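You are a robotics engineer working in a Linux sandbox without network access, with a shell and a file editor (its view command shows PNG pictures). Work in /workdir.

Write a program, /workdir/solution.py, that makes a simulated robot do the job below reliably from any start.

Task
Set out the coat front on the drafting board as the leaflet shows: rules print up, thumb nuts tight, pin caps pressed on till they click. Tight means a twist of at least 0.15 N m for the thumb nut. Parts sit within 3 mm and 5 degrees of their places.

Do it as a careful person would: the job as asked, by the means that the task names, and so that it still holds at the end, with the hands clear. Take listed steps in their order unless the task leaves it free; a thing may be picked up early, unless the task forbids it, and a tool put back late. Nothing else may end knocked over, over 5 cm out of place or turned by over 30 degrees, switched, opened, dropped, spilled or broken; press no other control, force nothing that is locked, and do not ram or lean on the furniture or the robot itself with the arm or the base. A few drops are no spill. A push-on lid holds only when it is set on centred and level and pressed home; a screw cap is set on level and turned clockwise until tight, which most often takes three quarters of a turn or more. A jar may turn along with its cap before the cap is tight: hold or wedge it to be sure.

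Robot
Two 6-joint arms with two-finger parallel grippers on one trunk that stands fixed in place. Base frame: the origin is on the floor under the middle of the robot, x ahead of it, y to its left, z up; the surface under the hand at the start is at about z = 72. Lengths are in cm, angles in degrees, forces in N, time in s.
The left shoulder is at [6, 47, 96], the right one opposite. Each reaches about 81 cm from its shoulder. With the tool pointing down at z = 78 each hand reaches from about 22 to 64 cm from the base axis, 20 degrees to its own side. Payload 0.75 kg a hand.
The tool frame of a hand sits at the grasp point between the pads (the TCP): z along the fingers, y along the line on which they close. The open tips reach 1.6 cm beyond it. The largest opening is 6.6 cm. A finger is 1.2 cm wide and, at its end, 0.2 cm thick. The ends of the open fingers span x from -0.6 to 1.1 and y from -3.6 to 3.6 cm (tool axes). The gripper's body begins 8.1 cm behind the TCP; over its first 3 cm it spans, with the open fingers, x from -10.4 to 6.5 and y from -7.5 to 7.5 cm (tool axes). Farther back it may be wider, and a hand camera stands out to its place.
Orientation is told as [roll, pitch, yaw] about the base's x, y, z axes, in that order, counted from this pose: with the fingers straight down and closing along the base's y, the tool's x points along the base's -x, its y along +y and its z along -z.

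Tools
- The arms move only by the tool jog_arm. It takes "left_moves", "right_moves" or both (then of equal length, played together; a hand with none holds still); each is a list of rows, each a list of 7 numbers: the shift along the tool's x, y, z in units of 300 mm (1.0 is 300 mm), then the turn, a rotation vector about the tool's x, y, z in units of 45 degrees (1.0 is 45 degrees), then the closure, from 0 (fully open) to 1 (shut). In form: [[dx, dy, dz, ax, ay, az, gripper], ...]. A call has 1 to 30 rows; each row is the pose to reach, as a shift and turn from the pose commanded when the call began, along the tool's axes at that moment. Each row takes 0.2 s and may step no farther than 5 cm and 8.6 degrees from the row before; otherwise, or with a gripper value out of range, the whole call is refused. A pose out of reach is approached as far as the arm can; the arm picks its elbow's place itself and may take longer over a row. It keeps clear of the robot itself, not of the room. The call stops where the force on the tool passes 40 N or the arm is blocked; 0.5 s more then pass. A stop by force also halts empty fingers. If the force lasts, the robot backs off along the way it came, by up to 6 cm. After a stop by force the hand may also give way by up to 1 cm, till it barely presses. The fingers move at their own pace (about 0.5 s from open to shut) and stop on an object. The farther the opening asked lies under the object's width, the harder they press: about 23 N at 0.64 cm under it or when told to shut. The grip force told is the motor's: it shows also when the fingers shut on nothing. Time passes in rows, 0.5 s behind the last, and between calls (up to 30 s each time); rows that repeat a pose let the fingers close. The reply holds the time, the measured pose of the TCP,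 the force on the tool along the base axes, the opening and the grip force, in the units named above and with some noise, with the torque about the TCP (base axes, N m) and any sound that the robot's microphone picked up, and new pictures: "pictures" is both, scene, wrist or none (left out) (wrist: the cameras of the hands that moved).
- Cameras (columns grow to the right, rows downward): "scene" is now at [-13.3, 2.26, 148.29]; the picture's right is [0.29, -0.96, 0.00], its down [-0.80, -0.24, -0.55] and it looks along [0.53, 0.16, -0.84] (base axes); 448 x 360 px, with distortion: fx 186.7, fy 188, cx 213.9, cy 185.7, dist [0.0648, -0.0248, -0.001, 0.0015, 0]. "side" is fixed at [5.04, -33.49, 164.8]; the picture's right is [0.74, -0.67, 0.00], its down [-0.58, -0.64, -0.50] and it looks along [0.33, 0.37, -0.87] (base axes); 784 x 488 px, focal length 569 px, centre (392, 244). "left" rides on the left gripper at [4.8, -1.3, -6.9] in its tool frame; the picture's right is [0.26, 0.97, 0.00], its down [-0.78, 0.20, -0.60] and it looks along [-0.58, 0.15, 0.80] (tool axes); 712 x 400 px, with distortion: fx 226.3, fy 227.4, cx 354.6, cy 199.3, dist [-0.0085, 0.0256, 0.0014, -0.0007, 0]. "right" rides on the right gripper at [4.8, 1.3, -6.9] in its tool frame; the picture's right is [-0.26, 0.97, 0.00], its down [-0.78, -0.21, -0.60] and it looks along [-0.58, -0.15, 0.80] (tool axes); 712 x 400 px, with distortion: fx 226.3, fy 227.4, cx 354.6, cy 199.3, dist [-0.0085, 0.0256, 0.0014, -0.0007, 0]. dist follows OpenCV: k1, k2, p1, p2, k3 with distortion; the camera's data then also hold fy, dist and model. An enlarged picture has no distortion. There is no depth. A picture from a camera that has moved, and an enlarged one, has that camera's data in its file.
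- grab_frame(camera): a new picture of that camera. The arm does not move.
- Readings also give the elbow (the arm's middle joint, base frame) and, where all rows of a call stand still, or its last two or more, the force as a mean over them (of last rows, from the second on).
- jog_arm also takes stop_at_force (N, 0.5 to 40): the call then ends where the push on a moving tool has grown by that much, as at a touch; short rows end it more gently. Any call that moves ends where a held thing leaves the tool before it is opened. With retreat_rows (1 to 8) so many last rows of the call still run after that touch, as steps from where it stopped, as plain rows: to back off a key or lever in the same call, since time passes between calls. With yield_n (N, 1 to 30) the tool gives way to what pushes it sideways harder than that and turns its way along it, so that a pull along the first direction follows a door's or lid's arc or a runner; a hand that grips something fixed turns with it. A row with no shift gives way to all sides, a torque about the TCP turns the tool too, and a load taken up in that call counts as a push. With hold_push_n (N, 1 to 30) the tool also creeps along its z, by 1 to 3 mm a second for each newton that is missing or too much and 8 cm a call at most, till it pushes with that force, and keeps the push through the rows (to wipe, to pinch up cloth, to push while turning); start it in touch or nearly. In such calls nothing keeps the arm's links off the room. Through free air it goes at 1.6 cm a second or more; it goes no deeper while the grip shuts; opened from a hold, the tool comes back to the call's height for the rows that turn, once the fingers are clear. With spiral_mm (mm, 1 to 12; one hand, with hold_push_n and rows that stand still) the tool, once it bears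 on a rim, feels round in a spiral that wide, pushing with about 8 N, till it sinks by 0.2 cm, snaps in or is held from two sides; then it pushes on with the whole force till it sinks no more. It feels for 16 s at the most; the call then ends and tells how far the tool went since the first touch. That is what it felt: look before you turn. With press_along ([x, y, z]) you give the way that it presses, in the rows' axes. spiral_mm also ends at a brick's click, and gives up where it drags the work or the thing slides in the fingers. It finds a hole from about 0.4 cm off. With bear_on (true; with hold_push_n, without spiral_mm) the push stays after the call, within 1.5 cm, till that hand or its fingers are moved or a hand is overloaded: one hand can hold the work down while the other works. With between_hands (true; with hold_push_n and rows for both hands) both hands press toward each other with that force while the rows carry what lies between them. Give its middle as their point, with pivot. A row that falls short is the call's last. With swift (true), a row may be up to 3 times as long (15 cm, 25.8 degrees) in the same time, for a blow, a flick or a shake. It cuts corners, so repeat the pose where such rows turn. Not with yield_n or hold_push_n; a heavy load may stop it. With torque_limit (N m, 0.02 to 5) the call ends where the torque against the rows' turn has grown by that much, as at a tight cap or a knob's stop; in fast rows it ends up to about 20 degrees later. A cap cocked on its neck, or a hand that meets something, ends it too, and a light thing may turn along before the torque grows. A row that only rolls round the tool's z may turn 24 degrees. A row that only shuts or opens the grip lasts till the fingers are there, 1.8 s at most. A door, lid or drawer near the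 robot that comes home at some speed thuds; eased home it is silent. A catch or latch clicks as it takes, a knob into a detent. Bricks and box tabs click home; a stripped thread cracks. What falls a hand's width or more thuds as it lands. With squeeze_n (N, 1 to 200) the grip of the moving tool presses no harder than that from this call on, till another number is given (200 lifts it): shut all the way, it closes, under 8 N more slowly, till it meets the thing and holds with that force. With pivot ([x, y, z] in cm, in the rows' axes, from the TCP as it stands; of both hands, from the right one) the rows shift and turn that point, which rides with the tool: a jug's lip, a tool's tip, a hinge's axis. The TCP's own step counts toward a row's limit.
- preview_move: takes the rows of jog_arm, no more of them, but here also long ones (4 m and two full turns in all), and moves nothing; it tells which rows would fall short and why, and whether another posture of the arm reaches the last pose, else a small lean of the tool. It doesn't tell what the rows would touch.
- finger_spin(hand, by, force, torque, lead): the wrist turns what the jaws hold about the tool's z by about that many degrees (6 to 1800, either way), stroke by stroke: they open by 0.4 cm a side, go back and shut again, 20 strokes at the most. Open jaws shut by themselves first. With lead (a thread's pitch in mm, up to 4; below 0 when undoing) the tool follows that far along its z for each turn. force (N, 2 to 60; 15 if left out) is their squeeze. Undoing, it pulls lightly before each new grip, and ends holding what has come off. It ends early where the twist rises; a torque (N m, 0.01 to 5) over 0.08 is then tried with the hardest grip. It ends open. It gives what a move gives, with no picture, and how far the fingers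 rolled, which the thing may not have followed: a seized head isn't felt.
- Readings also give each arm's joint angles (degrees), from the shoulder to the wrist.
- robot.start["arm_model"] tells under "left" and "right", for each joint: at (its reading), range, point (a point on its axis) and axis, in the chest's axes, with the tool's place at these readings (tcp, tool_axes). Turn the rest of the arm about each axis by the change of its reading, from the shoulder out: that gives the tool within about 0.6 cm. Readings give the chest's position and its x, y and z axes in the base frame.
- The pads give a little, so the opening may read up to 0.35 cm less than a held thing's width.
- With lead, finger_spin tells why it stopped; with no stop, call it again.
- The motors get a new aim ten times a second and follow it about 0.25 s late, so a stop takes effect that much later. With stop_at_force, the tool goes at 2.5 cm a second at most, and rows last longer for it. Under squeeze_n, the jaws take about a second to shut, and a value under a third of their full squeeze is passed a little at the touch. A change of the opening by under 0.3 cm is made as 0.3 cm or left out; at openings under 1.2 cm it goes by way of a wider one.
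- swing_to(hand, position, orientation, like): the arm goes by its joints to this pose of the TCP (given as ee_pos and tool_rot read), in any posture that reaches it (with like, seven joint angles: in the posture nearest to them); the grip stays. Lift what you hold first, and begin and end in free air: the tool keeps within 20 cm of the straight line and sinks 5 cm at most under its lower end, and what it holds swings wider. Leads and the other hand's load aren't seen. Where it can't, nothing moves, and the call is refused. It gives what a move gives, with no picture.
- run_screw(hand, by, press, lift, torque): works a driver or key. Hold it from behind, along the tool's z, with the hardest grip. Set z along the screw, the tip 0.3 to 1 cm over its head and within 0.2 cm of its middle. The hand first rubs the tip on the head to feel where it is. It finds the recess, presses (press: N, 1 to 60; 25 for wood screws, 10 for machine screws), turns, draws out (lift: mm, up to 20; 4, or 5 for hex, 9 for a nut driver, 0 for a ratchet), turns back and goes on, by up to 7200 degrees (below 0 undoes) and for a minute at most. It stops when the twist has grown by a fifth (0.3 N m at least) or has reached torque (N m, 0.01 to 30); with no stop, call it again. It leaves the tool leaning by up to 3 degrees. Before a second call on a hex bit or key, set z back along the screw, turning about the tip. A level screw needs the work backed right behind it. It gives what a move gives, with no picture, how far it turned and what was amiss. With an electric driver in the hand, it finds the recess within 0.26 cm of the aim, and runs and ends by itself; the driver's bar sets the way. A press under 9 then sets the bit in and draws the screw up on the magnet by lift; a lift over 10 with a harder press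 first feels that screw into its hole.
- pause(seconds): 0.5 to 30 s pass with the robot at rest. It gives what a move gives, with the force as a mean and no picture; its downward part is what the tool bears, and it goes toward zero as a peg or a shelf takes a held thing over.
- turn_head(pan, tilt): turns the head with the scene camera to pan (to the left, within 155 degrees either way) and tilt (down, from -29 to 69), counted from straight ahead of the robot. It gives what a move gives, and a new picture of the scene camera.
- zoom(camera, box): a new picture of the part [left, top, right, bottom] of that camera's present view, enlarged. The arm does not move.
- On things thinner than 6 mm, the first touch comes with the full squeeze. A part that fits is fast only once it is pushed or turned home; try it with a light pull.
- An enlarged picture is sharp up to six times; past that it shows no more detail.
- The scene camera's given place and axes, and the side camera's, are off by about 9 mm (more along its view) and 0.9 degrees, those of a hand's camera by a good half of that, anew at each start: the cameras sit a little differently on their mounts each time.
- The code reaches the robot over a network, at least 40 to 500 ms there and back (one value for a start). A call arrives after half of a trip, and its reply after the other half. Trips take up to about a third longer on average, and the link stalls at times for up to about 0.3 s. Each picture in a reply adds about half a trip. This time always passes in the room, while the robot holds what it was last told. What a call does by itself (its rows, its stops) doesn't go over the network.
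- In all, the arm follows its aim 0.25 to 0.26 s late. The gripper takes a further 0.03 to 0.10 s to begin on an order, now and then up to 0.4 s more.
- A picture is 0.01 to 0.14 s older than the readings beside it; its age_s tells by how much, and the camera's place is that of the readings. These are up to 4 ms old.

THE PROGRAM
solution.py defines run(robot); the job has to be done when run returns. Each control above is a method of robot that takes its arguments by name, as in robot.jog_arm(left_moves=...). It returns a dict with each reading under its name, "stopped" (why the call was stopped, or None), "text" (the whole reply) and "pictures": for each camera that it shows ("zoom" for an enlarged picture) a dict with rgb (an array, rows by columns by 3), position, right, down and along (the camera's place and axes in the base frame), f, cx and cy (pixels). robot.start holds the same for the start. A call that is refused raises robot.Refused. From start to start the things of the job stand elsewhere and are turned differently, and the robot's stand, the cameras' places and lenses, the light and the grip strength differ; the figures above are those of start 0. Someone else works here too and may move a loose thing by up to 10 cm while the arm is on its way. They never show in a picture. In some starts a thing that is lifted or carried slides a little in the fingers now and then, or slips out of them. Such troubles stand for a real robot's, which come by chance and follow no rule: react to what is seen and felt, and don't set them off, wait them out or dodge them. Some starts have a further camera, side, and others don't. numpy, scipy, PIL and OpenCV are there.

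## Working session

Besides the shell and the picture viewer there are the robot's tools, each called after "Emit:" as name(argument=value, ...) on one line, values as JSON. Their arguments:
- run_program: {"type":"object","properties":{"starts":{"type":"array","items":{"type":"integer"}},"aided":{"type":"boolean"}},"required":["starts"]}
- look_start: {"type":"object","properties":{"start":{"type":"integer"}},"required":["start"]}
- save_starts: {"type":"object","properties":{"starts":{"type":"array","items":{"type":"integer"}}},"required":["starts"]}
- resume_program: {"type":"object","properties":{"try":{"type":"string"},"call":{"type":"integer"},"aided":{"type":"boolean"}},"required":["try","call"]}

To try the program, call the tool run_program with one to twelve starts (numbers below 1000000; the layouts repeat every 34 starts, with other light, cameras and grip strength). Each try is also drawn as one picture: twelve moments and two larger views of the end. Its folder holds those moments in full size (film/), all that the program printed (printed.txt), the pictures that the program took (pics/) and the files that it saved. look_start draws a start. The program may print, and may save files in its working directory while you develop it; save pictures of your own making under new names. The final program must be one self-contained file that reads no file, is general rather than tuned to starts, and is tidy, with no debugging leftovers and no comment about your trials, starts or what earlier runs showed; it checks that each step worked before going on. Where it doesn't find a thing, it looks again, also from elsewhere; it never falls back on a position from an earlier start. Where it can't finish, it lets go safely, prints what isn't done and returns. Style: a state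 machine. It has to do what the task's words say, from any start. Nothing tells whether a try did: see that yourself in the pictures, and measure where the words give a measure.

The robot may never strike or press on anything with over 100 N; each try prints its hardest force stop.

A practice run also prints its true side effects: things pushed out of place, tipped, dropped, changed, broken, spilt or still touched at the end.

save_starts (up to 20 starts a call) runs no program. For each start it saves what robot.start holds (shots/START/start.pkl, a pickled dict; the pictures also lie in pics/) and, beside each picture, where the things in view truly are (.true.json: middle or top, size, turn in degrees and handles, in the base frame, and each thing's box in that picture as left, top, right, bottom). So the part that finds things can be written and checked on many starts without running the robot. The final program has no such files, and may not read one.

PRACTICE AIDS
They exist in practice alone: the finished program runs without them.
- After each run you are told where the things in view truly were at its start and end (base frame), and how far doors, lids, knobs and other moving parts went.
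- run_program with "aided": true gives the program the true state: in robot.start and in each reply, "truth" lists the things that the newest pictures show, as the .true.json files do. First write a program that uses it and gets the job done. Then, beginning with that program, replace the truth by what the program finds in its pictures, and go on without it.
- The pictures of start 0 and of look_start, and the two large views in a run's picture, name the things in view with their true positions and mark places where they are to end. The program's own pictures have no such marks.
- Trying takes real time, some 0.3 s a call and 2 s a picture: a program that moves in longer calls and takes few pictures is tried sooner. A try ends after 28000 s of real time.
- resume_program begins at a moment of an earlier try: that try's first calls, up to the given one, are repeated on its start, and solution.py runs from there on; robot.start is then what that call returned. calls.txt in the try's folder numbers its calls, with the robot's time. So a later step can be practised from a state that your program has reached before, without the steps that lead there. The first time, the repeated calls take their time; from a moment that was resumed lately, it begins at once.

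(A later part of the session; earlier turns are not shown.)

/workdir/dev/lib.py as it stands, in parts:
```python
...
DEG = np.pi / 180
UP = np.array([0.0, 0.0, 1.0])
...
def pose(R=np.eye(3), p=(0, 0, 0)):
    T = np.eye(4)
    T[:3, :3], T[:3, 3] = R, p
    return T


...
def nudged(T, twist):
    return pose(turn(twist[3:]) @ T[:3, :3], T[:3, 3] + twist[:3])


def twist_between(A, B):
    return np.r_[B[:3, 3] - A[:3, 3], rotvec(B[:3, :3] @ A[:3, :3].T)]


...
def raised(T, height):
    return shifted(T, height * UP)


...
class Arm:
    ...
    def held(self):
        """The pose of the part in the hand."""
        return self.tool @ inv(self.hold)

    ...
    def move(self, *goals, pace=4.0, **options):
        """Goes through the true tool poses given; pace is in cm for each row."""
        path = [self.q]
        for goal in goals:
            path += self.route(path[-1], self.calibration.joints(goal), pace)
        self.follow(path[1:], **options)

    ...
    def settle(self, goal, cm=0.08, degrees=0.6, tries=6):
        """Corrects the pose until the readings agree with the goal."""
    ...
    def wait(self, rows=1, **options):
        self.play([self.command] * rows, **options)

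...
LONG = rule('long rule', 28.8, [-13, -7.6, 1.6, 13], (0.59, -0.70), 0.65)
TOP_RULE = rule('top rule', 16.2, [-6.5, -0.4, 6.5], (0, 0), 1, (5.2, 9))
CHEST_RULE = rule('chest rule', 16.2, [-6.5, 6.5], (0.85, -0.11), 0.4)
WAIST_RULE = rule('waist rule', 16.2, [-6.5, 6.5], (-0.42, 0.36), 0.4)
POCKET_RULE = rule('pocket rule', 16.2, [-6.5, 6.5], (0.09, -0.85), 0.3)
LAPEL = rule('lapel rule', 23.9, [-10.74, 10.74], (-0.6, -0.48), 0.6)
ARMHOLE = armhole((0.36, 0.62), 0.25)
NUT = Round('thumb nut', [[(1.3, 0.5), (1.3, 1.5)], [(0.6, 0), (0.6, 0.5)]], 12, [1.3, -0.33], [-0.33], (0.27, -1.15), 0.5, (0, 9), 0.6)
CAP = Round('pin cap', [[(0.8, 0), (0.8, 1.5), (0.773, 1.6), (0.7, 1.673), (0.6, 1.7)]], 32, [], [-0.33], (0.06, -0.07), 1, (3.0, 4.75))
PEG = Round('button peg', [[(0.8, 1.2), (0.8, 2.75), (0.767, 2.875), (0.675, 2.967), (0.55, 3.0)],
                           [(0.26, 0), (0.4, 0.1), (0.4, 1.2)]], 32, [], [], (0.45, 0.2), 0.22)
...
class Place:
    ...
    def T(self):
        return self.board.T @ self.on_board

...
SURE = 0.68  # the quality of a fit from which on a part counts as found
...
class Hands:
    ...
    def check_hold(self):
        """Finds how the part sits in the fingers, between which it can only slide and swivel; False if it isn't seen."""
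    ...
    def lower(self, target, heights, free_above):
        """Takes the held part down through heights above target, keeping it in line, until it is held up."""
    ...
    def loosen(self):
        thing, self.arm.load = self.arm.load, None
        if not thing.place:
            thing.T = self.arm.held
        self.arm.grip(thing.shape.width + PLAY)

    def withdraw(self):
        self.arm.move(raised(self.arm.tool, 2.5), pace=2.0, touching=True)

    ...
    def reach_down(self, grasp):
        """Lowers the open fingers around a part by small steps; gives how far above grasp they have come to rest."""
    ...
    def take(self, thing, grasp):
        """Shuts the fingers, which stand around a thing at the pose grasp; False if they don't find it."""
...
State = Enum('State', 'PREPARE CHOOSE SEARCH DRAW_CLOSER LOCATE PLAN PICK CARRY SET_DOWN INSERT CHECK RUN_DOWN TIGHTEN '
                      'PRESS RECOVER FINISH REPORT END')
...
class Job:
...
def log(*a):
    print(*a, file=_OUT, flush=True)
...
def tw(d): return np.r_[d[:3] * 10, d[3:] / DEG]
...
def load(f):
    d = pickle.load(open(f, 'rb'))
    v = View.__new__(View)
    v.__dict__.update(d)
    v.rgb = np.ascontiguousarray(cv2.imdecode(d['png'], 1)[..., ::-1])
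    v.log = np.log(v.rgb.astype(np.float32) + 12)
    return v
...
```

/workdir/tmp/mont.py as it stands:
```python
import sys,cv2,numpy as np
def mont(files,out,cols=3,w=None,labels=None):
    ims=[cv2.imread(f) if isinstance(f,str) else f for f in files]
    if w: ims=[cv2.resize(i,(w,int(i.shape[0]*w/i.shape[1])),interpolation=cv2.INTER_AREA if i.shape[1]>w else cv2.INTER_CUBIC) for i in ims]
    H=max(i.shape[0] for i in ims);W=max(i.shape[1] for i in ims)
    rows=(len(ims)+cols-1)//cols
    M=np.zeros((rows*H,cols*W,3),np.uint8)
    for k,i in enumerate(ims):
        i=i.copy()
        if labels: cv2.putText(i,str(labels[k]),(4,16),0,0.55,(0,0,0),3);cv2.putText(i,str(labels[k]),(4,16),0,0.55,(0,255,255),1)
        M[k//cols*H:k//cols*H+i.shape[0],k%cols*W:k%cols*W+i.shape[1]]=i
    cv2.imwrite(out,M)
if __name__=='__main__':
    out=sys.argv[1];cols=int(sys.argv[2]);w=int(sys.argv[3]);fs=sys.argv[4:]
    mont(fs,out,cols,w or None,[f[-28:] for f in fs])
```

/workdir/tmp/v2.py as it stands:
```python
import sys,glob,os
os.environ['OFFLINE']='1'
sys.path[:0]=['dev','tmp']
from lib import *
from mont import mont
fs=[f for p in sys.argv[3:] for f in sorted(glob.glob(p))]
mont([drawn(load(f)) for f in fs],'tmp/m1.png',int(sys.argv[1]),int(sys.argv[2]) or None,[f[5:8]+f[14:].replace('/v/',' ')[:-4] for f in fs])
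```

```bash
cd /workdir && python3 tmp/v2.py 4 450 "runs/042_start76/v/023[3-9]*" "runs/042_start76/v/024[2-3]*" "runs/042_start68/v/0189*" "runs/042_start68/v/019[0-3]*"; ./cl 042_start76 1716 1729; ./cl 042_start68 1406 1417; ./cl 042_start51 1277 1287; grep -A60 "checkpoint call 1423 t 2417.7 SEARCH" runs/042_start68/out.txt | grep "scan.*peg 0.[6-9]" | head -3
```

```text
1716 jog_arm r 2 3498.2 [39.57, 12.12, 76.23] [1.3, 34.2, -99.5] F [0.3, 2.1, 3.9] o 1.43 31.6
1717 jog_arm r 2 3499.5 [39.51, 12.14, 75.96] [1.0, 33.8, -99.5] F [-12.9, -17.4, 4.7] o 1.43 31.7
1718 jog_arm r 2 3501.1 [39.51, 12.11, 75.66] [1.2, 34.1, -99.7] F [2.7, 3.7, 2.5] o 1.43 31.8
1719 jog_arm r 2 3502.5 [39.54, 12.13, 75.3] [1.2, 34.0, -99.4] F [-12.2, -16.2, 5.7] o 1.43 32.3
1720 jog_arm r 1 3503.6 [39.5, 12.06, 75.21] [1.0, 33.9, -99.7] F [12.1, 19.5, -7.1] o 1.43 32.3
1721 zoom r     F  o  
1722 jog_arm r 2 3507.1 [39.49, 12.12, 75.28] [0.5, 34.2, -100.3] F [2.2, 4.5, -1.6] o 2.94 0.1
1723 jog_arm r 3 3508.7 [39.5, 12.18, 77.79] [0.3, 34.2, -100.4] F [11.9, 17.5, -7.1] o 2.94 0.2
1724 jog_arm r 30 3515.7 [32.84, -32.07, 96.01] [7.5, -4.7, -27.2] F [6.9, 4.5, 1.1] o 2.94 0.0
1725 jog_arm r 11 3518.8 [30.06, -49.55, 99.59] [-2.0, 1.8, 0.9] F [-6.1, 2.2, -4.6] o 2.94 0.1
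1726 swing_to r  3520.0 [30.05, -49.59, 99.51] [-2.0, 2.0, 1.0] F [1.8, 0.1, 4.3] o 2.94 0.0
1727 jog_arm l 1 3521.2 [29.84, 50.29, 99.73] [-0.6, 2.8, -1.0] F [0.0, -0.6, -0.2] o 6.59 0.1
1728 jog_arm l 17 3525.6 [40.66, 13.68, 81.55] [0.7, 1.8, -16.0] F [-8.4, 8.0, 2.4] o 6.59 0.1
1729 zoom l     F  o  
1406 jog_arm r 1 2402.3 [50.84, 1.13, 76.21] [4.0, 30.2, -93.1] F [-17.4, -14.2, 3.4] o 1.44 32.8
1407 jog_arm r 1 2403.1 [50.81, 1.18, 75.93] [4.2, 30.5, -93.0] F [3.8, 3.8, 2.5] o 1.44 33.6
1408 jog_arm r 1 2403.9 [50.82, 1.18, 75.9] [4.3, 30.6, -93.0] F [-0.3, 0.6, 3.9] o 1.44 32.6
1409 jog_arm r 2 2404.8 [50.84, 1.14, 75.86] [4.3, 30.6, -93.0] F [-10.5, -7.9, 5.6] o 1.44 33.2
1410 jog_arm r 2 2405.8 [50.83, 1.2, 75.65] [4.4, 30.7, -93.0] F [-6.8, -5.1, 5.0] o 1.44 33.1
1411 jog_arm r 1 2406.6 [50.83, 1.2, 75.63] [4.4, 30.7, -93.0] F [-12.7, -9.9, 3.5] o 1.44 33.1
1412 zoom r     F  o  
1413 jog_arm r 2 2408.5 [51.2, 1.13, 75.85] [4.8, 31.0, -93.2] F [1.7, 1.5, -0.9] o 2.92 0.0
1414 jog_arm r 3 2409.7 [51.0, 0.98, 77.99] [4.4, 30.8, -93.3] F [8.6, 7.2, -5.9] o 2.94 0.0
1415 jog_arm r 2 2410.7 [51.05, 0.95, 80.59] [4.6, 30.8, -93.3] F [-0.2, -0.6, -6.1] o 2.94 0.1
1416 jog_arm r 25 2416.3 [50.28, 0.9, 81.05] [-2.2, -20.9, 46.0] F [0.1, -0.7, 2.0] o 6.6 0.0
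1417 zoom r     F  o  
1277 jog_arm l 1 2441.8 [31.1, 24.62, 77.32] [-1.5, -8.0, 38.4] F [-5.4, 4.5, 4.0] o 1.43 33.1
1278 jog_arm l 1 2442.6 [31.34, 24.55, 77.31] [-2.1, -8.2, 38.9] F [-1.0, 1.2, 9.8] o 1.43 33.1
1279 jog_arm l 2 2443.7 [31.26, 24.57, 77.23] [-2.1, -8.2, 38.0] F [3.2, 0.1, 7.2] o 1.43 33.0
1280 jog_arm l 2 2444.8 [31.24, 24.6, 77.18] [-2.1, -8.4, 38.7] F [1.3, 0.3, 17.2] o 1.43 32.5
1281 jog_arm l 2 2445.8 [31.06, 24.7, 76.77] [-1.7, -8.3, 38.4] F [3.8, 0.3, 5.0] o 1.43 33.7
1282 zoom l     F  o  
1283 jog_arm l 2 2448.2 [31.07, 24.79, 76.78] [-1.4, -8.3, 38.5] F [-0.7, 1.9, 1.1] o 2.94 0.1
1284 jog_arm l 3 2449.4 [31.07, 24.61, 79.25] [-1.6, -8.0, 38.0] F [-1.4, 1.6, -7.1] o 2.94 0.1
1285 jog_arm l 3 2450.7 [31.09, 24.42, 81.81] [-1.7, -7.7, 37.5] F [-1.4, 1.1, -6.3] o 2.94 0.0
1286 jog_arm l 9 2453.2 [31.75, 24.83, 81.34] [-2.4, 1.6, 32.1] F [-5.8, 2.6, 2.4] o 6.61 0.1
1287 zoom l     F  o  
  scan button peg 0.66 1.00 [52.78  1.24 76.61]
  scan button peg 0.66 1.00 [52.67  1.45 75.13]
  scan button peg 0.68 1.00 [52.55  1.26 75.36]
```

View /workdir/tmp/m1.png

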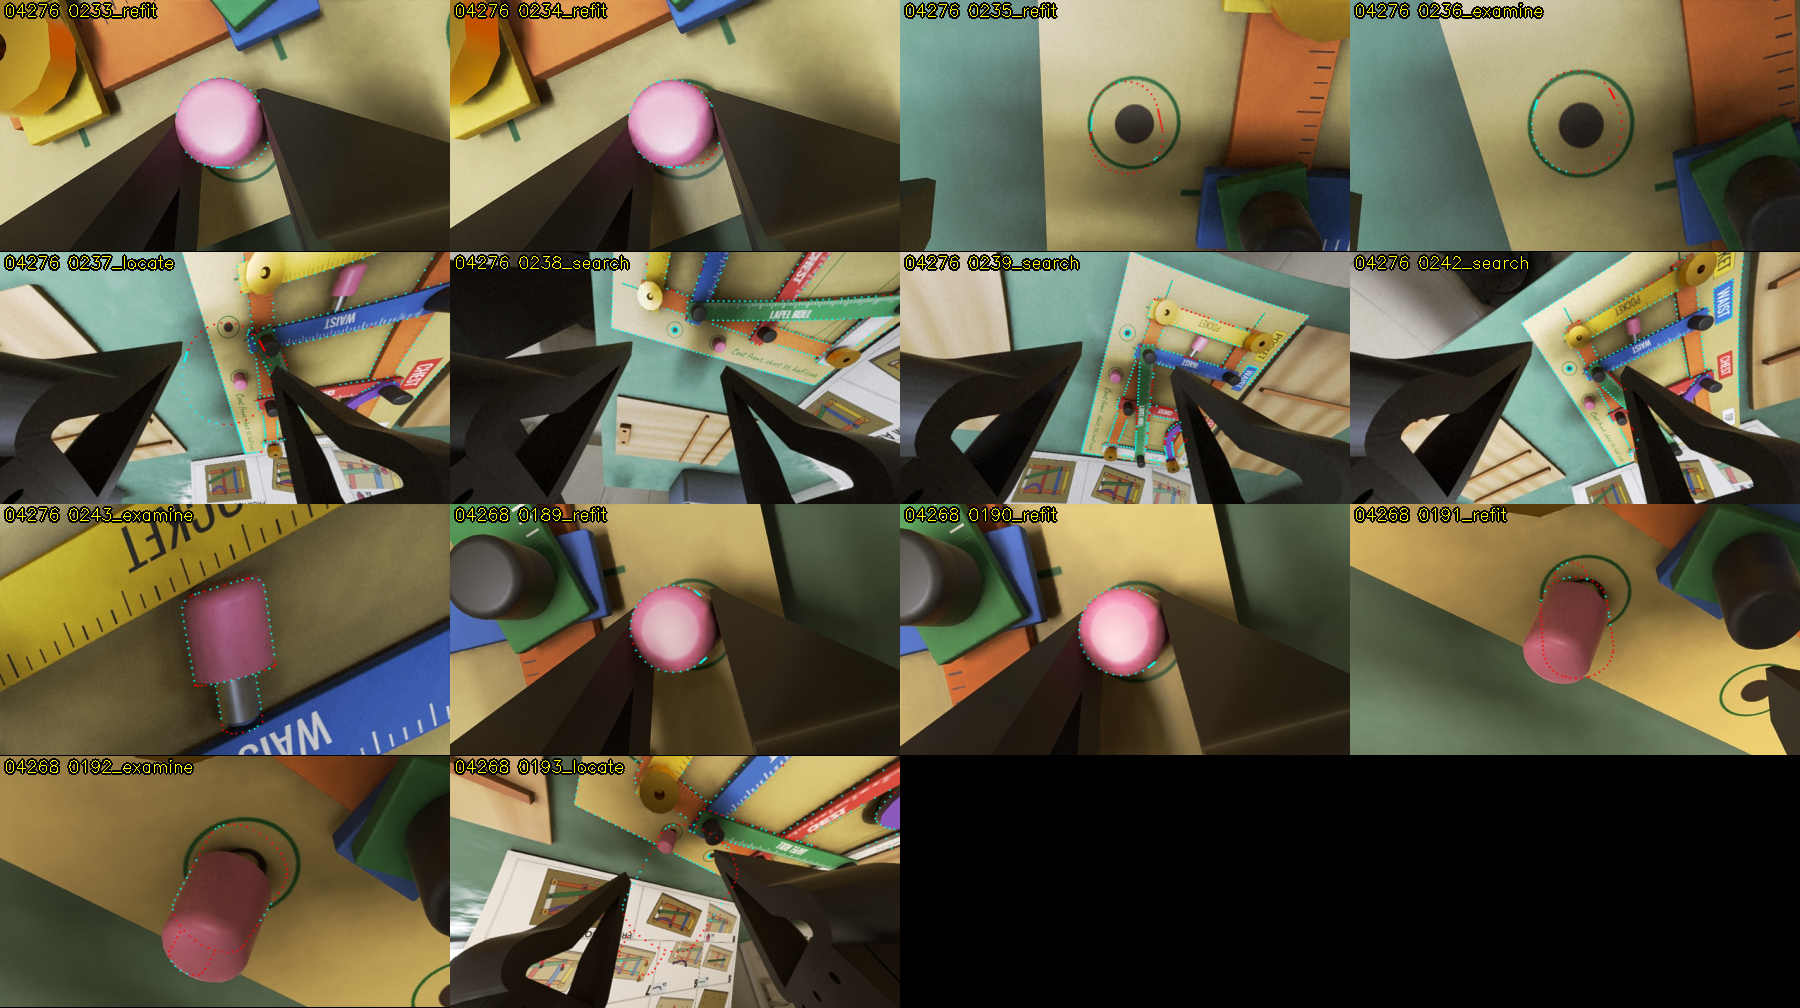

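```bash
cd /workdir && cat dev/d_main.py; cat build.py; ls dev; python3 - <<'E'
import json,glob
f=sorted(glob.glob('shots/0/pics/*.true.json')+glob.glob('shots/0/*.true.json'))[0]
d=json.load(open(f)); 
d=d if isinstance(d,list) else d.get('things',d)
for t in d:
    if 'peg' in str(t.get('name')) or 'board' in str(t.get('name')): print(t)
E
```

```text
def _t(H, tag):
    H.view_of(apply(H.board.T, [POCKET, 0, 0.5]), 17)
    for t in H.arm.reply.get('truth', []):
        if 'pocket' in t['name'] or 'board' in t['name']: log(tag, t['centre'], t['yaw'], t['foot_top_z'])
def _hook(job):
    H = job.hands
    for thing, at in ((job.thing, 7), (job.thing, 2), ([t for t in job.things if t.shape is TOP_RULE and t.place][0], 10), ([t for t in job.things if t.shape is CHEST_RULE and t.place][0], 7)):
        shape = thing.shape
        points = np.c_[shape.spine, np.full(len(shape.spine), shape.height)]
        h = H.press(thing, apply(thing.T, points[at:at+1]), (4, 4))
        log('HEIGHT', shape.name, h - thing.T[2, 3] - 0.5)
        _t(H, at)
    return True
STOP[0] = _hook
import sys,glob,re
# build.py [experiment.py | --final]: joins src/NN_*.py into solution.py
text=''.join(open(f).read() for f in sorted(glob.glob('/workdir/src/[0-9]*.py')))
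arg=sys.argv[1] if len(sys.argv)>1 else ''
if arg=='--final':
    text=''.join(l for l in text.splitlines(True) if not l.rstrip().endswith('#D'))
else:
    text+=open('/workdir/src/debug.py').read()
    open('/workdir/dev/lib.py','w').write(text)
    if arg: text+='\n'+(open('/workdir/dev/x_base.py').read() if 'main' not in arg else '')+open(arg).read()
open('/workdir/solution.py','w').write(text)
compile(text,'solution.py','exec')
print(len(text.splitlines()),'lines')
a_main.py
b_main.py
base0.py
base1.py
c_main.py
d_main.py
fr0.py
kin0.py
lib.py
trk0.py
x1.py
x2.py
x3.py
x4.py
x5.py
x6.py
x7.py
x8.py
x9_main.py
x_base.py
x_survey.py
{'name': 'drafting board', 'centre': [42.4, 11.6, 74.2], 'size': [34.0, 24.0, 4.3], 'yaw': 85.0, 'tilt': 0, 'foot_top_z': [72.0, 76.3], 'box': [278, -14, 544, 214]}
{'name': 'button peg', 'centre': [30.1, -31.7, 74.3], 'size': [1.6, 1.6, 3.0], 'yaw': 168.0, 'tilt': 0, 'foot_top_z': [72.8, 75.8]}
{'name': 'button peg', 'centre': [27.5, -17.6, 73.5], 'size': [1.6, 1.6, 3.0], 'yaw': 36.0, 'tilt': 0, 'foot_top_z': [72.0, 75.0]}
```

```bash
cd /workdir && cat > dev/p_main.py <<'E'
def _truth(arm, T):
    pegs = [t for t in arm.reply.get('truth', []) if 'peg' in t['name']]
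    if not pegs: return None
    t = min(pegs, key=lambda t: np.linalg.norm(np.array(t['centre']) - T[:3, 3]))
    return np.r_[t['centre'], t['tilt']]
_count = [0]
_rng = np.random.default_rng(int(time.time() * 1000) % 100000)
_search = Job.search
def search(self):
    for p in self.places[:-1]: p.done = True
    self.place, self.draws = self.places[-1], 0
    return _search(self)
Job.search = search
Job.missing = lambda self: [] if any(t.shape is PEG and t.quality >= SURE for t in self.things) and sum(t.quality >= SURE for t in self.things) > 12 else [NUT, CAP, PEG, LONG, LAPEL, CHEST_RULE, WAIST_RULE, POCKET_RULE, ARMHOLE, TOP_RULE] if len(self.things) < 13 else [PEG]
def insert(self):
    H, arm, place, thing = self.hands, self.arm, self.place, self.thing
    while _count[0] < 16:
        k = _count[0]
        soft = k % 2
        target = self.target()
        a, b = _rng.uniform(0, 2 * np.pi, 2)
        r, t = _rng.uniform(0.03, 0.17), _rng.uniform(0, 4) * DEG
        wrong = nudged(target, np.r_[r * np.cos(a), r * np.sin(a), 0, t * np.cos(b), t * np.sin(b), 0])
        arm.wait(2, squeeze_n=4 if soft else 200)
        arm.settle(raised(wrong, place.entry + 0.35) @ arm.hold, 0.15, 0.7, 2)
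        H.lower(wrong, np.r_[place.entry + 0.2, np.arange(place.entry - 0.1, -0.4, -0.3)], place.entry + 0.1)
        t0, h, force = _truth(arm, target), arm.held[2, 3] - target[2, 3], arm.force
        if t0 is not None and t0[2] < 75.05:
            _count[0] += 1
            grasp = arm.tool
            H.loosen(); arm.wait(2, pictures='wrist'); t1 = _truth(arm, target); jump = tw(twist_between(grasp, arm.tool))
            H.withdraw(); arm.wait(1, pictures='wrist', squeeze_n=200); t2 = _truth(arm, target)
            log('PEG', k, 'soft' if soft else 'hard', 'err %.1f mm %.1f deg' % (r * 10, t / DEG), 'h %.2f' % h, t0, t1, t2, 'jump', jump[:3], 'F', force)
            thing.T = target
            if t2 is None or abs(t2[2] - 74.3) > 0.15 or np.linalg.norm(t2[:2] - t0[:2]) > 0.5:
                log('PEG POPPED')
                if t2 is not None: thing.T = pose(np.eye(3), t2[:3] - UP * 2)
                return State.LOCATE
            grasp = target @ self.move.hold
            H.reach_down(grasp); H.take(thing, arm.tool)
            if not arm.load: return State.LOCATE
            arm.move(raised(arm.tool, 1.9), pace=1.0, touching=True)
        else:
            log('PEG rim', 'soft' if soft else 'hard', 'err %.1f mm %.1f deg' % (r * 10, t / DEG), 'h %.2f' % h, t0)
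            arm.move(raised(arm.tool, 0.7), pace=1.0, touching=True)
            arm.wait(pictures='wrist'); H.check_hold()
            _count.append(0)
            if len(_count) > 14: break
    return State.FINISH
Job.insert = insert
E
python3 build.py dev/p_main.py
```

```text
2287 lines
```

Emit:
run_program(starts=[76,68,51,57], aided=true)

```text
start 76: the program ran to its end; ended at 798 s after 481 calls; force stops 0; side effects: none; picture: runs/046_start76/film.png
truly, at the start (base frame, cm): drafting board middle [48.9, 22.7, 74.2], turned -2.0 degrees; long drafting rule middle [49.0, 56.3, 73.8], turned 0.0 degrees; long drafting rule middle [49.0, 51.1, 73.8], turned 0.0 degrees; top line rule middle [49.0, 40.7, 73.8], turned 0.0 degrees; chest line rule middle [55.3, -10.2, 73.8], turned 1.0 degrees; waist line rule middle [55.3, -5.2, 73.8], turned 1.0 degrees; pocket line rule middle [55.4, -15.2, 73.8], turned 1.0 degrees; lapel rule middle [49.0, 45.9, 73.8], turned 0.0 degrees; armhole template middle [56.1, -22.3, 73.8], turned 1.0 degrees; button peg middle [35.7, -8.4, 74.3], turned 159.0 degrees; button peg middle [33.3, -26.2, 74.3], turned -41.0 degrees; thumb nut middle [44.1, -6.7, 73.5], turned -72.0 degrees; thumb nut middle [43.9, -11.9, 73.5], turned 91.0 degrees; thumb nut middle [43.9, -17.8, 73.5], turned 91.0 degrees; thumb nut middle [44.0, -23.8, 73.5], turned 91.0 degrees; pin cap middle [39.1, -5.3, 73.6], turned 91.0 degrees
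truly, at the end (base frame, cm): drafting board middle [48.9, 22.7, 74.2], turned -2.0 degrees; long drafting rule middle [49.0, 56.3, 73.8], turned 0.0 degrees; long drafting rule middle [49.0, 51.1, 73.8], turned 0.0 degrees; top line rule middle [49.0, 40.7, 73.8], turned 0.0 degrees; chest line rule middle [55.3, -10.2, 73.8], turned 1.0 degrees; waist line rule middle [55.3, -5.2, 73.8], turned 1.0 degrees; pocket line rule middle [55.4, -15.2, 73.8], turned 1.0 degrees; lapel rule middle [49.0, 45.9, 73.8], turned 0.0 degrees; armhole template middle [56.1, -22.3, 73.8], turned 1.0 degrees; button peg middle [35.7, -8.5, 74.3], turned 103.0 degrees; button peg middle [33.3, -26.2, 74.3], turned -41.0 degrees; thumb nut middle [44.1, -6.7, 73.5], turned -72.0 degrees; thumb nut middle [43.9, -11.9, 73.5], turned 91.0 degrees; thumb nut middle [43.9, -17.8, 73.5], turned 91.0 degrees; thumb nut middle [44.0, -23.8, 73.5], turned 91.0 degrees; pin cap middle [39.1, -5.3, 73.6], turned 91.0 degrees
Not done: 1 x button peg

start 68: the program ran to its end; ended at 755 s after 662 calls; force stops 0; side effects: none; picture: runs/046_start68/film.png
truly, at the start (base frame, cm): drafting board middle [42.4, 11.6, 74.2], turned 85.0 degrees; long drafting rule middle [44.5, 51.7, 73.8], turned -2.0 degrees; long drafting rule middle [44.2, 46.5, 73.8], turned -2.0 degrees; top line rule middle [43.8, 36.1, 73.8], turned -2.0 degrees; chest line rule middle [51.0, -16.0, 73.8], turned 0.0 degrees; waist line rule middle [51.0, -11.0, 73.8], turned 0.0 degrees; pocket line rule middle [51.0, -21.0, 73.8], turned 0.0 degrees; lapel rule middle [44.0, 41.3, 73.8], turned -2.0 degrees; armhole template middle [51.6, -28.1, 73.8], turned 0.0 degrees; button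 peg middle [30.1, -31.7, 74.3], turned 168.0 degrees; button peg middle [27.5, -17.6, 73.5], turned 36.0 degrees; thumb nut middle [39.5, -11.5, 73.5], turned 90.0 degrees; thumb nut middle [39.5, -17.5, 73.5], turned 90.0 degrees; thumb nut middle [39.5, -23.5, 73.5], turned 90.0 degrees; thumb nut middle [40.9, -28.7, 73.5], turned -175.0 degrees; pin cap middle [34.8, -10.9, 73.6], turned 90.0 degrees
truly, at the end (base frame, cm): drafting board middle [42.5, 11.5, 74.2], turned 85.0 degrees; long drafting rule middle [44.5, 51.7, 73.8], turned -2.0 degrees; long drafting rule middle [44.2, 46.5, 73.8], turned -2.0 degrees; top line rule middle [43.8, 36.1, 73.8], turned -2.0 degrees; chest line rule middle [51.0, -16.0, 73.8], turned 0.0 degrees; waist line rule middle [51.0, -11.0, 73.8], turned 0.0 degrees; pocket line rule middle [51.0, -21.0, 73.8], turned 0.0 degrees; lapel rule middle [44.0, 41.3, 73.8], turned -2.0 degrees; armhole template middle [51.6, -28.1, 73.8], turned 0.0 degrees; button peg middle [37.6, -0.1, 75.5], turned 164.0 degrees; button peg middle [27.5, -17.6, 73.5], turned 36.0 degrees; thumb nut middle [39.5, -11.5, 73.5], turned 90.0 degrees; thumb nut middle [39.5, -17.5, 73.5], turned 90.0 degrees; thumb nut middle [39.5, -23.5, 73.5], turned 90.0 degrees; thumb nut middle [40.9, -28.7, 73.5], turned -175.0 degrees; pin cap middle [34.8, -10.9, 73.6], turned 90.0 degrees
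Not done: 1 x button peg

start 51: the program ran to its end; ended at 447 s after 292 calls; force stops 0; side effects: none; picture: runs/046_start51/film.png
truly, at the start (base frame, cm): drafting board middle [41.0, 21.5, 74.2], turned -93.0 degrees; long drafting rule middle [41.5, 61.7, 73.8], turned 1.0 degrees; long drafting rule middle [41.6, 56.5, 73.8], turned 1.0 degrees; top line rule middle [41.9, 46.1, 73.8], turned 1.0 degrees; chest line rule middle [51.0, -6.0, 73.8], turned 0.0 degrees; waist line rule middle [51.0, -1.0, 73.8], turned 0.0 degrees; pocket line rule middle [51.0, -11.0, 73.8], turned 0.0 degrees; lapel rule middle [41.7, 51.3, 73.8], turned 1.0 degrees; armhole template middle [51.6, -18.1, 73.8], turned 0.0 degrees; button peg middle [28.3, -9.4, 74.3], turned -102.0 degrees; button peg middle [37.4, -23.2, 73.5], turned -173.0 degrees; thumb nut middle [39.5, -1.5, 73.5], turned 90.0 degrees; thumb nut middle [39.5, -7.5, 73.5], turned 90.0 degrees; thumb nut middle [39.5, -13.5, 73.5], turned 90.0 degrees; thumb nut middle [39.5, -19.5, 73.5], turned 90.0 degrees; pin cap middle [34.8, -0.9, 73.6], turned 90.0 degrees
truly, at the end (base frame, cm): drafting board middle [41.0, 21.5, 74.2], turned -93.0 degrees; long drafting rule middle [41.5, 61.7, 73.8], turned 1.0 degrees; long drafting rule middle [41.6, 56.5, 73.8], turned 1.0 degrees; top line rule middle [41.9, 46.1, 73.8], turned 1.0 degrees; chest line rule middle [50.8, -5.8, 73.8], turned -1.0 degrees; waist line rule middle [51.0, -0.8, 73.8], turned -1.0 degrees; pocket line rule middle [50.7, -10.8, 73.8], turned -1.0 degrees; lapel rule middle [41.7, 51.3, 73.8], turned 1.0 degrees; armhole template middle [51.1, -17.9, 73.8], turned -1.0 degrees; button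 peg middle [21.6, -6.7, 5.4], turned 10.0 degrees; button peg middle [37.4, -23.2, 73.5], turned -173.0 degrees; thumb nut middle [39.4, -1.0, 73.5], turned 89.0 degrees; thumb nut middle [39.3, -7.0, 73.5], turned 89.0 degrees; thumb nut middle [39.2, -13.0, 73.5], turned 89.0 degrees; thumb nut middle [39.0, -19.0, 73.5], turned 89.0 degrees; pin cap middle [34.8, -0.3, 73.6], turned 89.0 degrees
Not done: 1 x button peg

start 57: the program ran to its end; ended at 923 s after 646 calls; force stops 0; side effects: none; picture: runs/046_start57/film.png
truly, at the start (base frame, cm): drafting board middle [41.9, 11.7, 74.2], turned -85.0 degrees; long drafting rule middle [44.6, 51.6, 73.8], turned 0.0 degrees; long drafting rule middle [44.6, 46.4, 73.8], turned 0.0 degrees; top line rule middle [44.6, 36.0, 73.8], turned 0.0 degrees; chest line rule middle [51.0, -16.0, 73.8], turned 0.0 degrees; waist line rule middle [51.0, -11.0, 73.8], turned 0.0 degrees; pocket line rule middle [51.0, -21.0, 73.8], turned 0.0 degrees; lapel rule middle [44.6, 41.2, 73.8], turned 0.0 degrees; armhole template middle [51.6, -28.1, 73.8], turned 0.0 degrees; button peg middle [30.4, -28.1, 74.3], turned -143.0 degrees; button peg middle [27.2, -22.0, 73.5], turned 178.0 degrees; thumb nut middle [39.5, -11.5, 73.5], turned 90.0 degrees; thumb nut middle [40.0, -16.6, 73.5], turned 68.0 degrees; thumb nut middle [39.5, -23.5, 73.5], turned 90.0 degrees; thumb nut middle [38.7, -27.8, 73.5], turned -12.0 degrees; pin cap middle [34.8, -10.9, 73.6], turned 90.0 degrees
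truly, at the end (base frame, cm): drafting board middle [41.9, 11.7, 74.2], turned -85.0 degrees; long drafting rule middle [44.6, 51.6, 73.8], turned 0.0 degrees; long drafting rule middle [44.6, 46.4, 73.8], turned 0.0 degrees; top line rule middle [44.6, 36.0, 73.8], turned 0.0 degrees; chest line rule middle [51.0, -16.0, 73.8], turned 0.0 degrees; waist line rule middle [51.0, -11.0, 73.8], turned 0.0 degrees; pocket line rule middle [51.0, -21.0, 73.8], turned 0.0 degrees; lapel rule middle [44.6, 41.2, 73.8], turned 0.0 degrees; armhole template middle [51.6, -28.1, 73.8], turned 0.0 degrees; button peg middle [36.3, 2.7, 74.8], turned 125.0 degrees; button peg middle [27.2, -22.0, 73.5], turned 178.0 degrees; thumb nut middle [39.5, -11.5, 73.5], turned 90.0 degrees; thumb nut middle [40.0, -16.6, 73.5], turned 68.0 degrees; thumb nut middle [39.5, -23.5, 73.5], turned 90.0 degrees; thumb nut middle [38.7, -27.8, 73.5], turned -13.0 degrees; pin cap middle [34.8, -10.9, 73.6], turned 90.0 degrees
Not done: 1 x button peg
```

```bash
cd /workdir; for s in 76 68 51 57; do echo "--- $s"; grep -E "^PEG|^!!" runs/046_start$s/out.txt | cut -c1-215 | head -45; done
```

```text
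--- 76
PEG 0 hard err 0.4 mm 1.2 deg h -0.01 [39.8 13.1 74.3  1. ] [39.9 13.1 74.3  0. ] [39.9 13.1 74.3  0. ] jump [ 0.09  0.08 -0.11] F [ 2.5 -3.   5.6]
PEG 1 soft err 1.2 mm 1.8 deg h 0.02 [39.7 13.2 74.3  2. ] [39.8 13.2 74.3  0. ] [39.8 13.2 74.3  0. ] jump [ 0.09  0.18 -0.19] F [-2.   2.1  5. ]
PEG 2 hard err 1.4 mm 1.7 deg h 0.04 [39.9 13.2 74.3  2. ] [39.9 13.2 74.3  0. ] [39.9 13.2 74.3  0. ] jump [-0.    0.49 -0.39] F [-2.3 -1.7  3.7]
PEG 3 soft err 1.2 mm 0.6 deg h -0.00 [39.8 13.1 74.3  2. ] [39.8 13.2 74.3  0. ] [39.8 13.2 74.3  0. ] jump [-0.1   0.39  0.08] F [-8.2  5.4  3.9]
PEG 4 hard err 1.1 mm 0.8 deg h 0.03 [39.7 13.2 74.4  1. ] [39.7 13.2 74.3  0. ] [39.7 13.2 74.3  0. ] jump [0.09 0.28 0.01] F [-5.3  2.8  2.5]
PEG 5 soft err 1.5 mm 3.7 deg h -0.03 [39.8 13.2 74.3  3. ] [39.8 13.2 74.3  0. ] [39.8 13.2 74.3  0. ] jump [ 0.09  0.18 -0.29] F [ 2.8 -4.9  4.5]
PEG 6 hard err 0.8 mm 1.1 deg h 0.09 [39.8 13.2 74.4  1. ] [39.8 13.2 74.3  0. ] [39.8 13.2 74.3  0. ] jump [ 0.1   0.11 -0.02] F [-4.9  3.1  1.7]
PEG 7 soft err 0.6 mm 1.4 deg h -0.02 [39.9 13.2 74.3  0. ] [39.9 13.2 74.3  0. ] [39.9 13.2 74.3  0. ] jump [-0.    0.1  -0.19] F [ 4.5 -5.8  4.2]
PEG 8 hard err 1.2 mm 1.7 deg h 0.05 [39.8 13.1 74.3  2. ] [39.9 13.1 74.3  0. ] [39.9 13.1 74.3  0. ] jump [ 0.19  0.18 -0.09] F [-6.4  6.6  5.7]
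PEG 9 soft err 1.3 mm 1.9 deg h 0.02 [39.9 13.2 74.3  1. ] [39.9 13.2 74.3  0. ] [39.9 13.2 74.3  0. ] jump [ 0.09  0.18 -0.19] F [ 1.1 -0.9  5.7]
PEG 10 hard err 0.7 mm 2.3 deg h 0.02 [39.8 13.2 74.3  2. ] [39.8 13.2 74.3  0. ] [39.8 13.2 74.3  0. ] jump [-0.21 -0.13  0.01] F [ 7.9 -3.6 -4.5]
PEG 11 soft err 1.7 mm 3.9 deg h 0.12 [39.7 13.2 74.5  6. ] [39.7 13.2 74.3  4. ] [39.8 13.2 74.3  0. ] jump [-5.92 -0.96 -1.72] F [ 6.1 -1.6  2.3]
PEG rim hard err 1.0 mm 2.8 deg h 1.18 [40.1 13.  75.5  3. ]
PEG 12 hard err 1.1 mm 2.2 deg h -0.03 [39.9 13.1 74.3  2. ] [39.8 13.1 74.3  0. ] [39.8 13.1 74.3  0. ] jump [-0.01  0.18 -0.09] F [ 3.  -4.2  6.7]
PEG 13 soft err 0.7 mm 0.7 deg h -0.02 [39.8 13.2 74.3  1. ] [39.8 13.2 74.3  0. ] [39.8 13.2 74.3  0. ] jump [ 0.29  0.39 -0.2 ] F [-7.5  4.6  3.2]
PEG 14 hard err 1.7 mm 3.3 deg h 0.05 [39.9 13.2 74.3  3. ] [39.9 13.2 74.3  0. ] [39.9 13.2 74.3  0. ] jump [ 0.09  0.38 -0.08] F [ 6.4 -9.  -4.3]
PEG 15 soft err 0.6 mm 0.8 deg h 0.01 [39.9 13.1 74.3  0. ] [39.9 13.1 74.3  0. ] [39.9 13.1 74.3  0. ] jump [-0.01  0.28 -0.19] F [ 1.3 -1.3  5.4]
--- 68
!! SETBACK in SET_DOWN button peg -> PLAN
PEG rim hard err 1.3 mm 3.0 deg h 0.89 [51.9  8.  75.3  5. ]
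PEG 0 hard err 0.4 mm 3.0 deg h -0.07 [52.   8.1 74.3  4. ] [52.   8.1 74.3  0. ] [52.   8.1 74.3  0. ] jump [-0.12 -0.6   0.2 ] F [-1.2  1.2  2.9]
PEG 1 soft err 1.0 mm 1.9 deg h -0.04 [52.   8.1 74.4  4. ] [52.   8.1 74.3  0. ] [52.   8.1 74.3  0. ] jump [-1.34  1.85 -1.82] F [ 4.7 -5.2  4. ]
PEG 2 hard err 0.3 mm 3.4 deg h 0.27 [51.9  8.2 74.3  3. ] [51.9  8.2 74.3  0. ] [51.9  8.2 74.3  0. ] jump [-1.48  1.23 -1.1 ] F [ 14.2 -12.4  -3.7]
PEG rim soft err 0.5 mm 2.5 deg h 1.31 [51.9  8.4 75.7  4. ]
PEG 3 soft err 1.6 mm 1.3 deg h -0.00 [52.   8.1 74.4  3. ] [51.9  8.1 74.3  0. ] [51.9  8.1 74.3  0. ] jump [-0.2  -0.08 -0.13] F [-8.9  7.1  3.1]
PEG 4 hard err 1.2 mm 2.1 deg h 0.18 [51.8  8.1 74.5  2. ] [52.   8.2 74.3  0. ] [52.   8.2 74.3  0. ] jump [ 0.06 -1.42 -0.2 ] F [-7.8  8.1  2.2]
PEG rim soft err 0.4 mm 0.9 deg h 0.98 [51.9  8.  75.4  2. ]
PEG rim soft err 1.3 mm 3.3 deg h 1.15 [51.9  8.1 75.6  4. ]
PEG 5 soft err 1.2 mm 1.1 deg h -0.05 [51.9  8.1 74.3  1. ] [51.9  8.1 74.3  0. ] [51.9  8.1 74.3  0. ] jump [-0.71 -0.48 -0.41] F [ 2.1 -0.6  2.9]
PEG rim hard err 1.0 mm 2.5 deg h 1.21 [52.   8.  75.8  3. ]
PEG 6 hard err 1.7 mm 0.3 deg h -0.09 [52.   8.2 74.3  1. ] [52.   8.2 74.3  0. ] [52.   8.2 74.3  0. ] jump [ 0.01  0.1  -1.19] F [-14.5  13.    3.8]
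PEG 7 soft err 1.0 mm 3.3 deg h -0.02 [52.   8.1 74.3  2. ] [52.   8.1 74.3  0. ] [52.   8.1 74.3  0. ] jump [-0.58  0.72 -1.3 ] F [-3.7  4.5  4.8]
PEG rim hard err 1.7 mm 2.3 deg h 1.17 [52.3  8.  75.5  2. ]
PEG rim hard err 1.3 mm 1.6 deg h 1.17 [52.1  8.2 75.5  1. ]
PEG 8 hard err 1.4 mm 2.3 deg h 0.18 [51.8  8.2 74.5  2. ] [52.   8.2 74.3  0. ] [52.   8.2 74.3  0. ] jump [0.42 1.82 0.98] F [ 14.5 -13.3  -6. ]
PEG rim soft err 0.9 mm 1.9 deg h 1.08 [51.9  8.2 75.4  5. ]
PEG rim soft err 1.2 mm 2.3 deg h 0.94 [52.   8.2 75.3  4. ]
PEG 9 soft err 1.4 mm 2.2 deg h 0.21 [51.9  8.3 74.6  2. ] [52.   8.1 74.3  0. ] [52.   8.1 74.3  0. ] jump [-0.25  2.24 -1.31] F [ 2.8 -4.4  1.3]
PEG rim hard err 0.3 mm 0.3 deg h 1.01 [52.   8.2 75.3  1. ]
PEG 10 hard err 0.8 mm 1.0 deg h 0.66 [52.   8.2 75.   2. ] [52.   8.  74.3  0. ] [52.   8.  74.3  0. ] jump [-1.84  1.46 -1.62] F [-9.2  8.3  1. ]
PEG 11 soft err 1.6 mm 3.2 deg h 0.13 [51.9  8.  74.3  3. ] [51.9  8.  74.3  0. ] [51.9  8.  74.3  0. ] jump [-3.13  1.48 -5.15] F [-2.2  2.9  4.9]
PEG 12 hard err 1.2 mm 2.0 deg h 0.10 [51.9  8.2 74.4  2. ] [52.   8.1 74.3  0. ] [52.   8.1 74.3  0. ] jump [0.84 1.11 0.2 ] F [-11.    9.1   2.2]
PEG rim soft err 1.1 mm 1.0 deg h 1.09 [52.   8.  75.4  2. ]
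PEG 13 soft err 1.0 mm 3.7 deg h 0.11 [51.9  8.2 74.5  6. ] [52.1  8.1 74.3  0. ] [52.1  8.1 74.3  0. ] jump [-0.37  1.21  0.01] F [ 13.8 -11.8  -5.7]
PEG 14 hard err 1.5 mm 0.6 deg h 0.02 [52.1  8.  74.3  1. ] [52.1  8.  74.3  0. ] [52.1  8.  74.3  0. ] jump [ 0.07 -1.12 -1.5 ] F [-1.6  2.7  7.5]
PEG 15 soft err 0.6 mm 0.6 deg h -0.24 [52.   8.1 74.3  0. ] [52.   8.1 74.3  0. ] [52.   8.1 74.3  0. ] jump [0.33 0.8  0.12] F [-6.7  4.9  3. ]
--- 51
PEG 0 hard err 0.4 mm 2.5 deg h -0.04 [31.7 30.8 74.3  3. ] [31.8 30.8 74.3  0. ] [31.8 30.8 74.3  0. ] jump [ 1.05 -0.53  0.31] F [-6.4  5.8  5.2]
PEG rim soft err 0.4 mm 1.0 deg h -0.04 [31.8 30.9 75.5  9. ]
PEG rim soft err 1.2 mm 3.2 deg h 0.24 [31.5 31.  75.4 16. ]
PEG rim soft err 1.2 mm 3.1 deg h 0.83 [31.5 30.5 75.5 11. ]
PEG rim soft err 0.4 mm 1.9 deg h 1.01 [31.9 30.7 75.5 14. ]
PEG rim soft err 1.3 mm 0.0 deg h 1.20 [31.8 30.5 75.5  9. ]
PEG rim soft err 1.7 mm 0.4 deg h 1.16 [31.8 30.7 75.6  5. ]
PEG rim soft err 1.1 mm 3.0 deg h 1.20 [31.8 30.8 75.7  9. ]
PEG rim soft err 0.6 mm 0.2 deg h 1.27 [31.7 30.9 75.6  3. ]
PEG rim soft err 0.7 mm 2.5 deg h 1.27 [31.7 30.9 75.6  2. ]
PEG rim soft err 1.1 mm 1.4 deg h 1.26 [31.6 30.9 75.6  2. ]
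PEG rim soft err 1.2 mm 3.4 deg h 1.24 [31.7 30.9 75.6  3. ]
PEG rim soft err 0.5 mm 3.6 deg h 1.22 [31.7 31.  75.6  4. ]
PEG rim soft err 0.8 mm 2.9 deg h 1.28 [31.8 30.9 75.7  3. ]
PEG rim soft err 1.6 mm 3.0 deg h 1.26 [31.7 31.  75.6  3. ]
!! MISHAP <run_path>.Mishap: a pose was out of reach
--- 57
!! SETBACK in SET_DOWN button peg -> PLAN
PEG 0 hard err 1.4 mm 3.8 deg h 0.01 [31.5 19.7 74.3  2. ] [31.5 19.7 74.3  0. ] [31.5 19.7 74.3  0. ] jump [-1.32  1.68 -3.58] F [-3.3  0.8 10.3]
PEG 1 soft err 1.2 mm 2.7 deg h -0.12 [31.4 19.8 74.9  3. ] [31.5 19.7 74.3  0. ] [31.5 19.7 74.3  0. ] jump [2.37 1.14 0.18] F [-8.3  6.1  3.6]
PEG 2 hard err 0.3 mm 0.1 deg h 0.01 [31.5 19.7 74.3  0. ] [31.5 19.7 74.3  0. ] [31.5 19.7 74.3  0. ] jump [ 0.72 -1.08 -0.71] F [-4.5  6.7  5.4]
PEG 3 soft err 0.8 mm 3.1 deg h 0.00 [31.5 19.8 74.3  3. ] [31.5 19.8 74.3  0. ] [31.5 19.8 74.3  0. ] jump [-0.84  1.47 -0.69] F [-1.1 -1.5  3.3]
PEG 4 hard err 0.4 mm 3.0 deg h 0.07 [31.5 19.7 74.3  3. ] [31.5 19.7 74.3  0. ] [31.5 19.7 74.3  0. ] jump [-1.02 -0.1  -0.61] F [-4.   6.2  4.5]
PEG 5 soft err 1.4 mm 1.9 deg h 0.11 [31.4 19.7 74.3  2. ] [31.4 19.7 74.3  0. ] [31.4 19.7 74.3  0. ] jump [-4.41 -0.02 -1.8 ] F [ 5.4 -1.6  5. ]
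PEG 6 hard err 1.5 mm 1.8 deg h -0.00 [31.5 19.8 74.3  2. ] [31.5 19.8 74.3  0. ] [31.5 19.8 74.3  0. ] jump [ 1.24  1.55 -2.1 ] F [ 0.3 -2.5  8.4]
PEG 7 soft err 1.4 mm 3.9 deg h -0.07 [31.4 19.7 74.3  3. ] [31.4 19.7 74.3  0. ] [31.4 19.7 74.3  0. ] jump [-0.74  1.17 -0.59] F [ 1.2 -3.3  3.3]
PEG 8 hard err 0.6 mm 1.5 deg h 0.01 [31.4 19.7 74.3  2. ] [31.4 19.7 74.3  0. ] [31.4 19.7 74.3  0. ] jump [-0.98 -1.08 -1.01] F [-4.3  7.2  4.4]
PEG 9 soft err 1.2 mm 3.8 deg h 0.00 [31.4 19.7 74.3  1. ] [31.4 19.7 74.3  0. ] [31.4 19.7 74.3  0. ] jump [ 0.21 -0.39 -0.6 ] F [-5.2  8.2  5. ]
PEG 10 hard err 1.4 mm 0.5 deg h 0.04 [31.3 19.7 74.4  2. ] [31.4 19.8 74.3  0. ] [31.4 19.8 74.3  0. ] jump [-3.87  2.43 -2.48] F [1.8 0.7 3.4]
PEG 11 soft err 0.8 mm 2.0 deg h -0.02 [31.3 19.7 74.3  1. ] [31.4 19.7 74.3  0. ] [31.4 19.7 74.3  0. ] jump [-5.63 -0.53 -2.5 ] F [-0.7  4.9  6.2]
PEG 12 hard err 1.2 mm 0.2 deg h 0.01 [31.5 19.7 74.3  0. ] [31.5 19.7 74.3  0. ] [31.5 19.7 74.3  0. ] jump [ 1.57 -1.62 -0.12] F [-6.7  4.4  3.9]
PEG 13 soft err 1.3 mm 3.6 deg h 0.05 [31.5 19.8 74.3  3. ] [31.4 19.8 74.3  0. ] [31.4 19.8 74.3  0. ] jump [ 3.85  0.07 -0.31] F [-9.6  7.3  4.6]
PEG 14 hard err 0.4 mm 3.0 deg h 0.03 [31.4 19.7 74.3  3. ] [31.4 19.7 74.3  0. ] [31.4 19.7 74.3  0. ] jump [ 0.69 -0.46 -1.47] F [-6.6  6.1  7.2]
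PEG rim soft err 1.4 mm 2.8 deg h -0.28 [31.4 19.7 75.1  3. ]
PEG rim soft err 0.6 mm 3.9 deg h -0.04 [31.2 19.7 75.1  6. ]
!! MISHAP <run_path>.Slip: stopped in row 2 (left hand): the held thing left the tool; the commanded pose is now the measured one
!! SETBACK in INSERT button peg -> RECOVER
!! SETBACK in CARRY button peg -> CARRY
!! SETBACK in SET_DOWN button peg -> LOCATE
!! SETBACK in LOCATE button peg -> CHOOSE
!! SETBACK in LOCATE button peg -> CHOOSE
!! SETBACK in LOCATE button peg -> CHOOSE
!! SETBACK in SET_DOWN button peg -> LOCATE
PEG 15 soft err 0.9 mm 2.6 deg h 0.51 [31.4 19.7 74.9  3. ] [31.4 19.7 74.3  0. ] [31.4 19.7 74.3  0. ] jump [-0.1 -0.3 -0.2] F [ 8.8 -9.4 -4.3]
```

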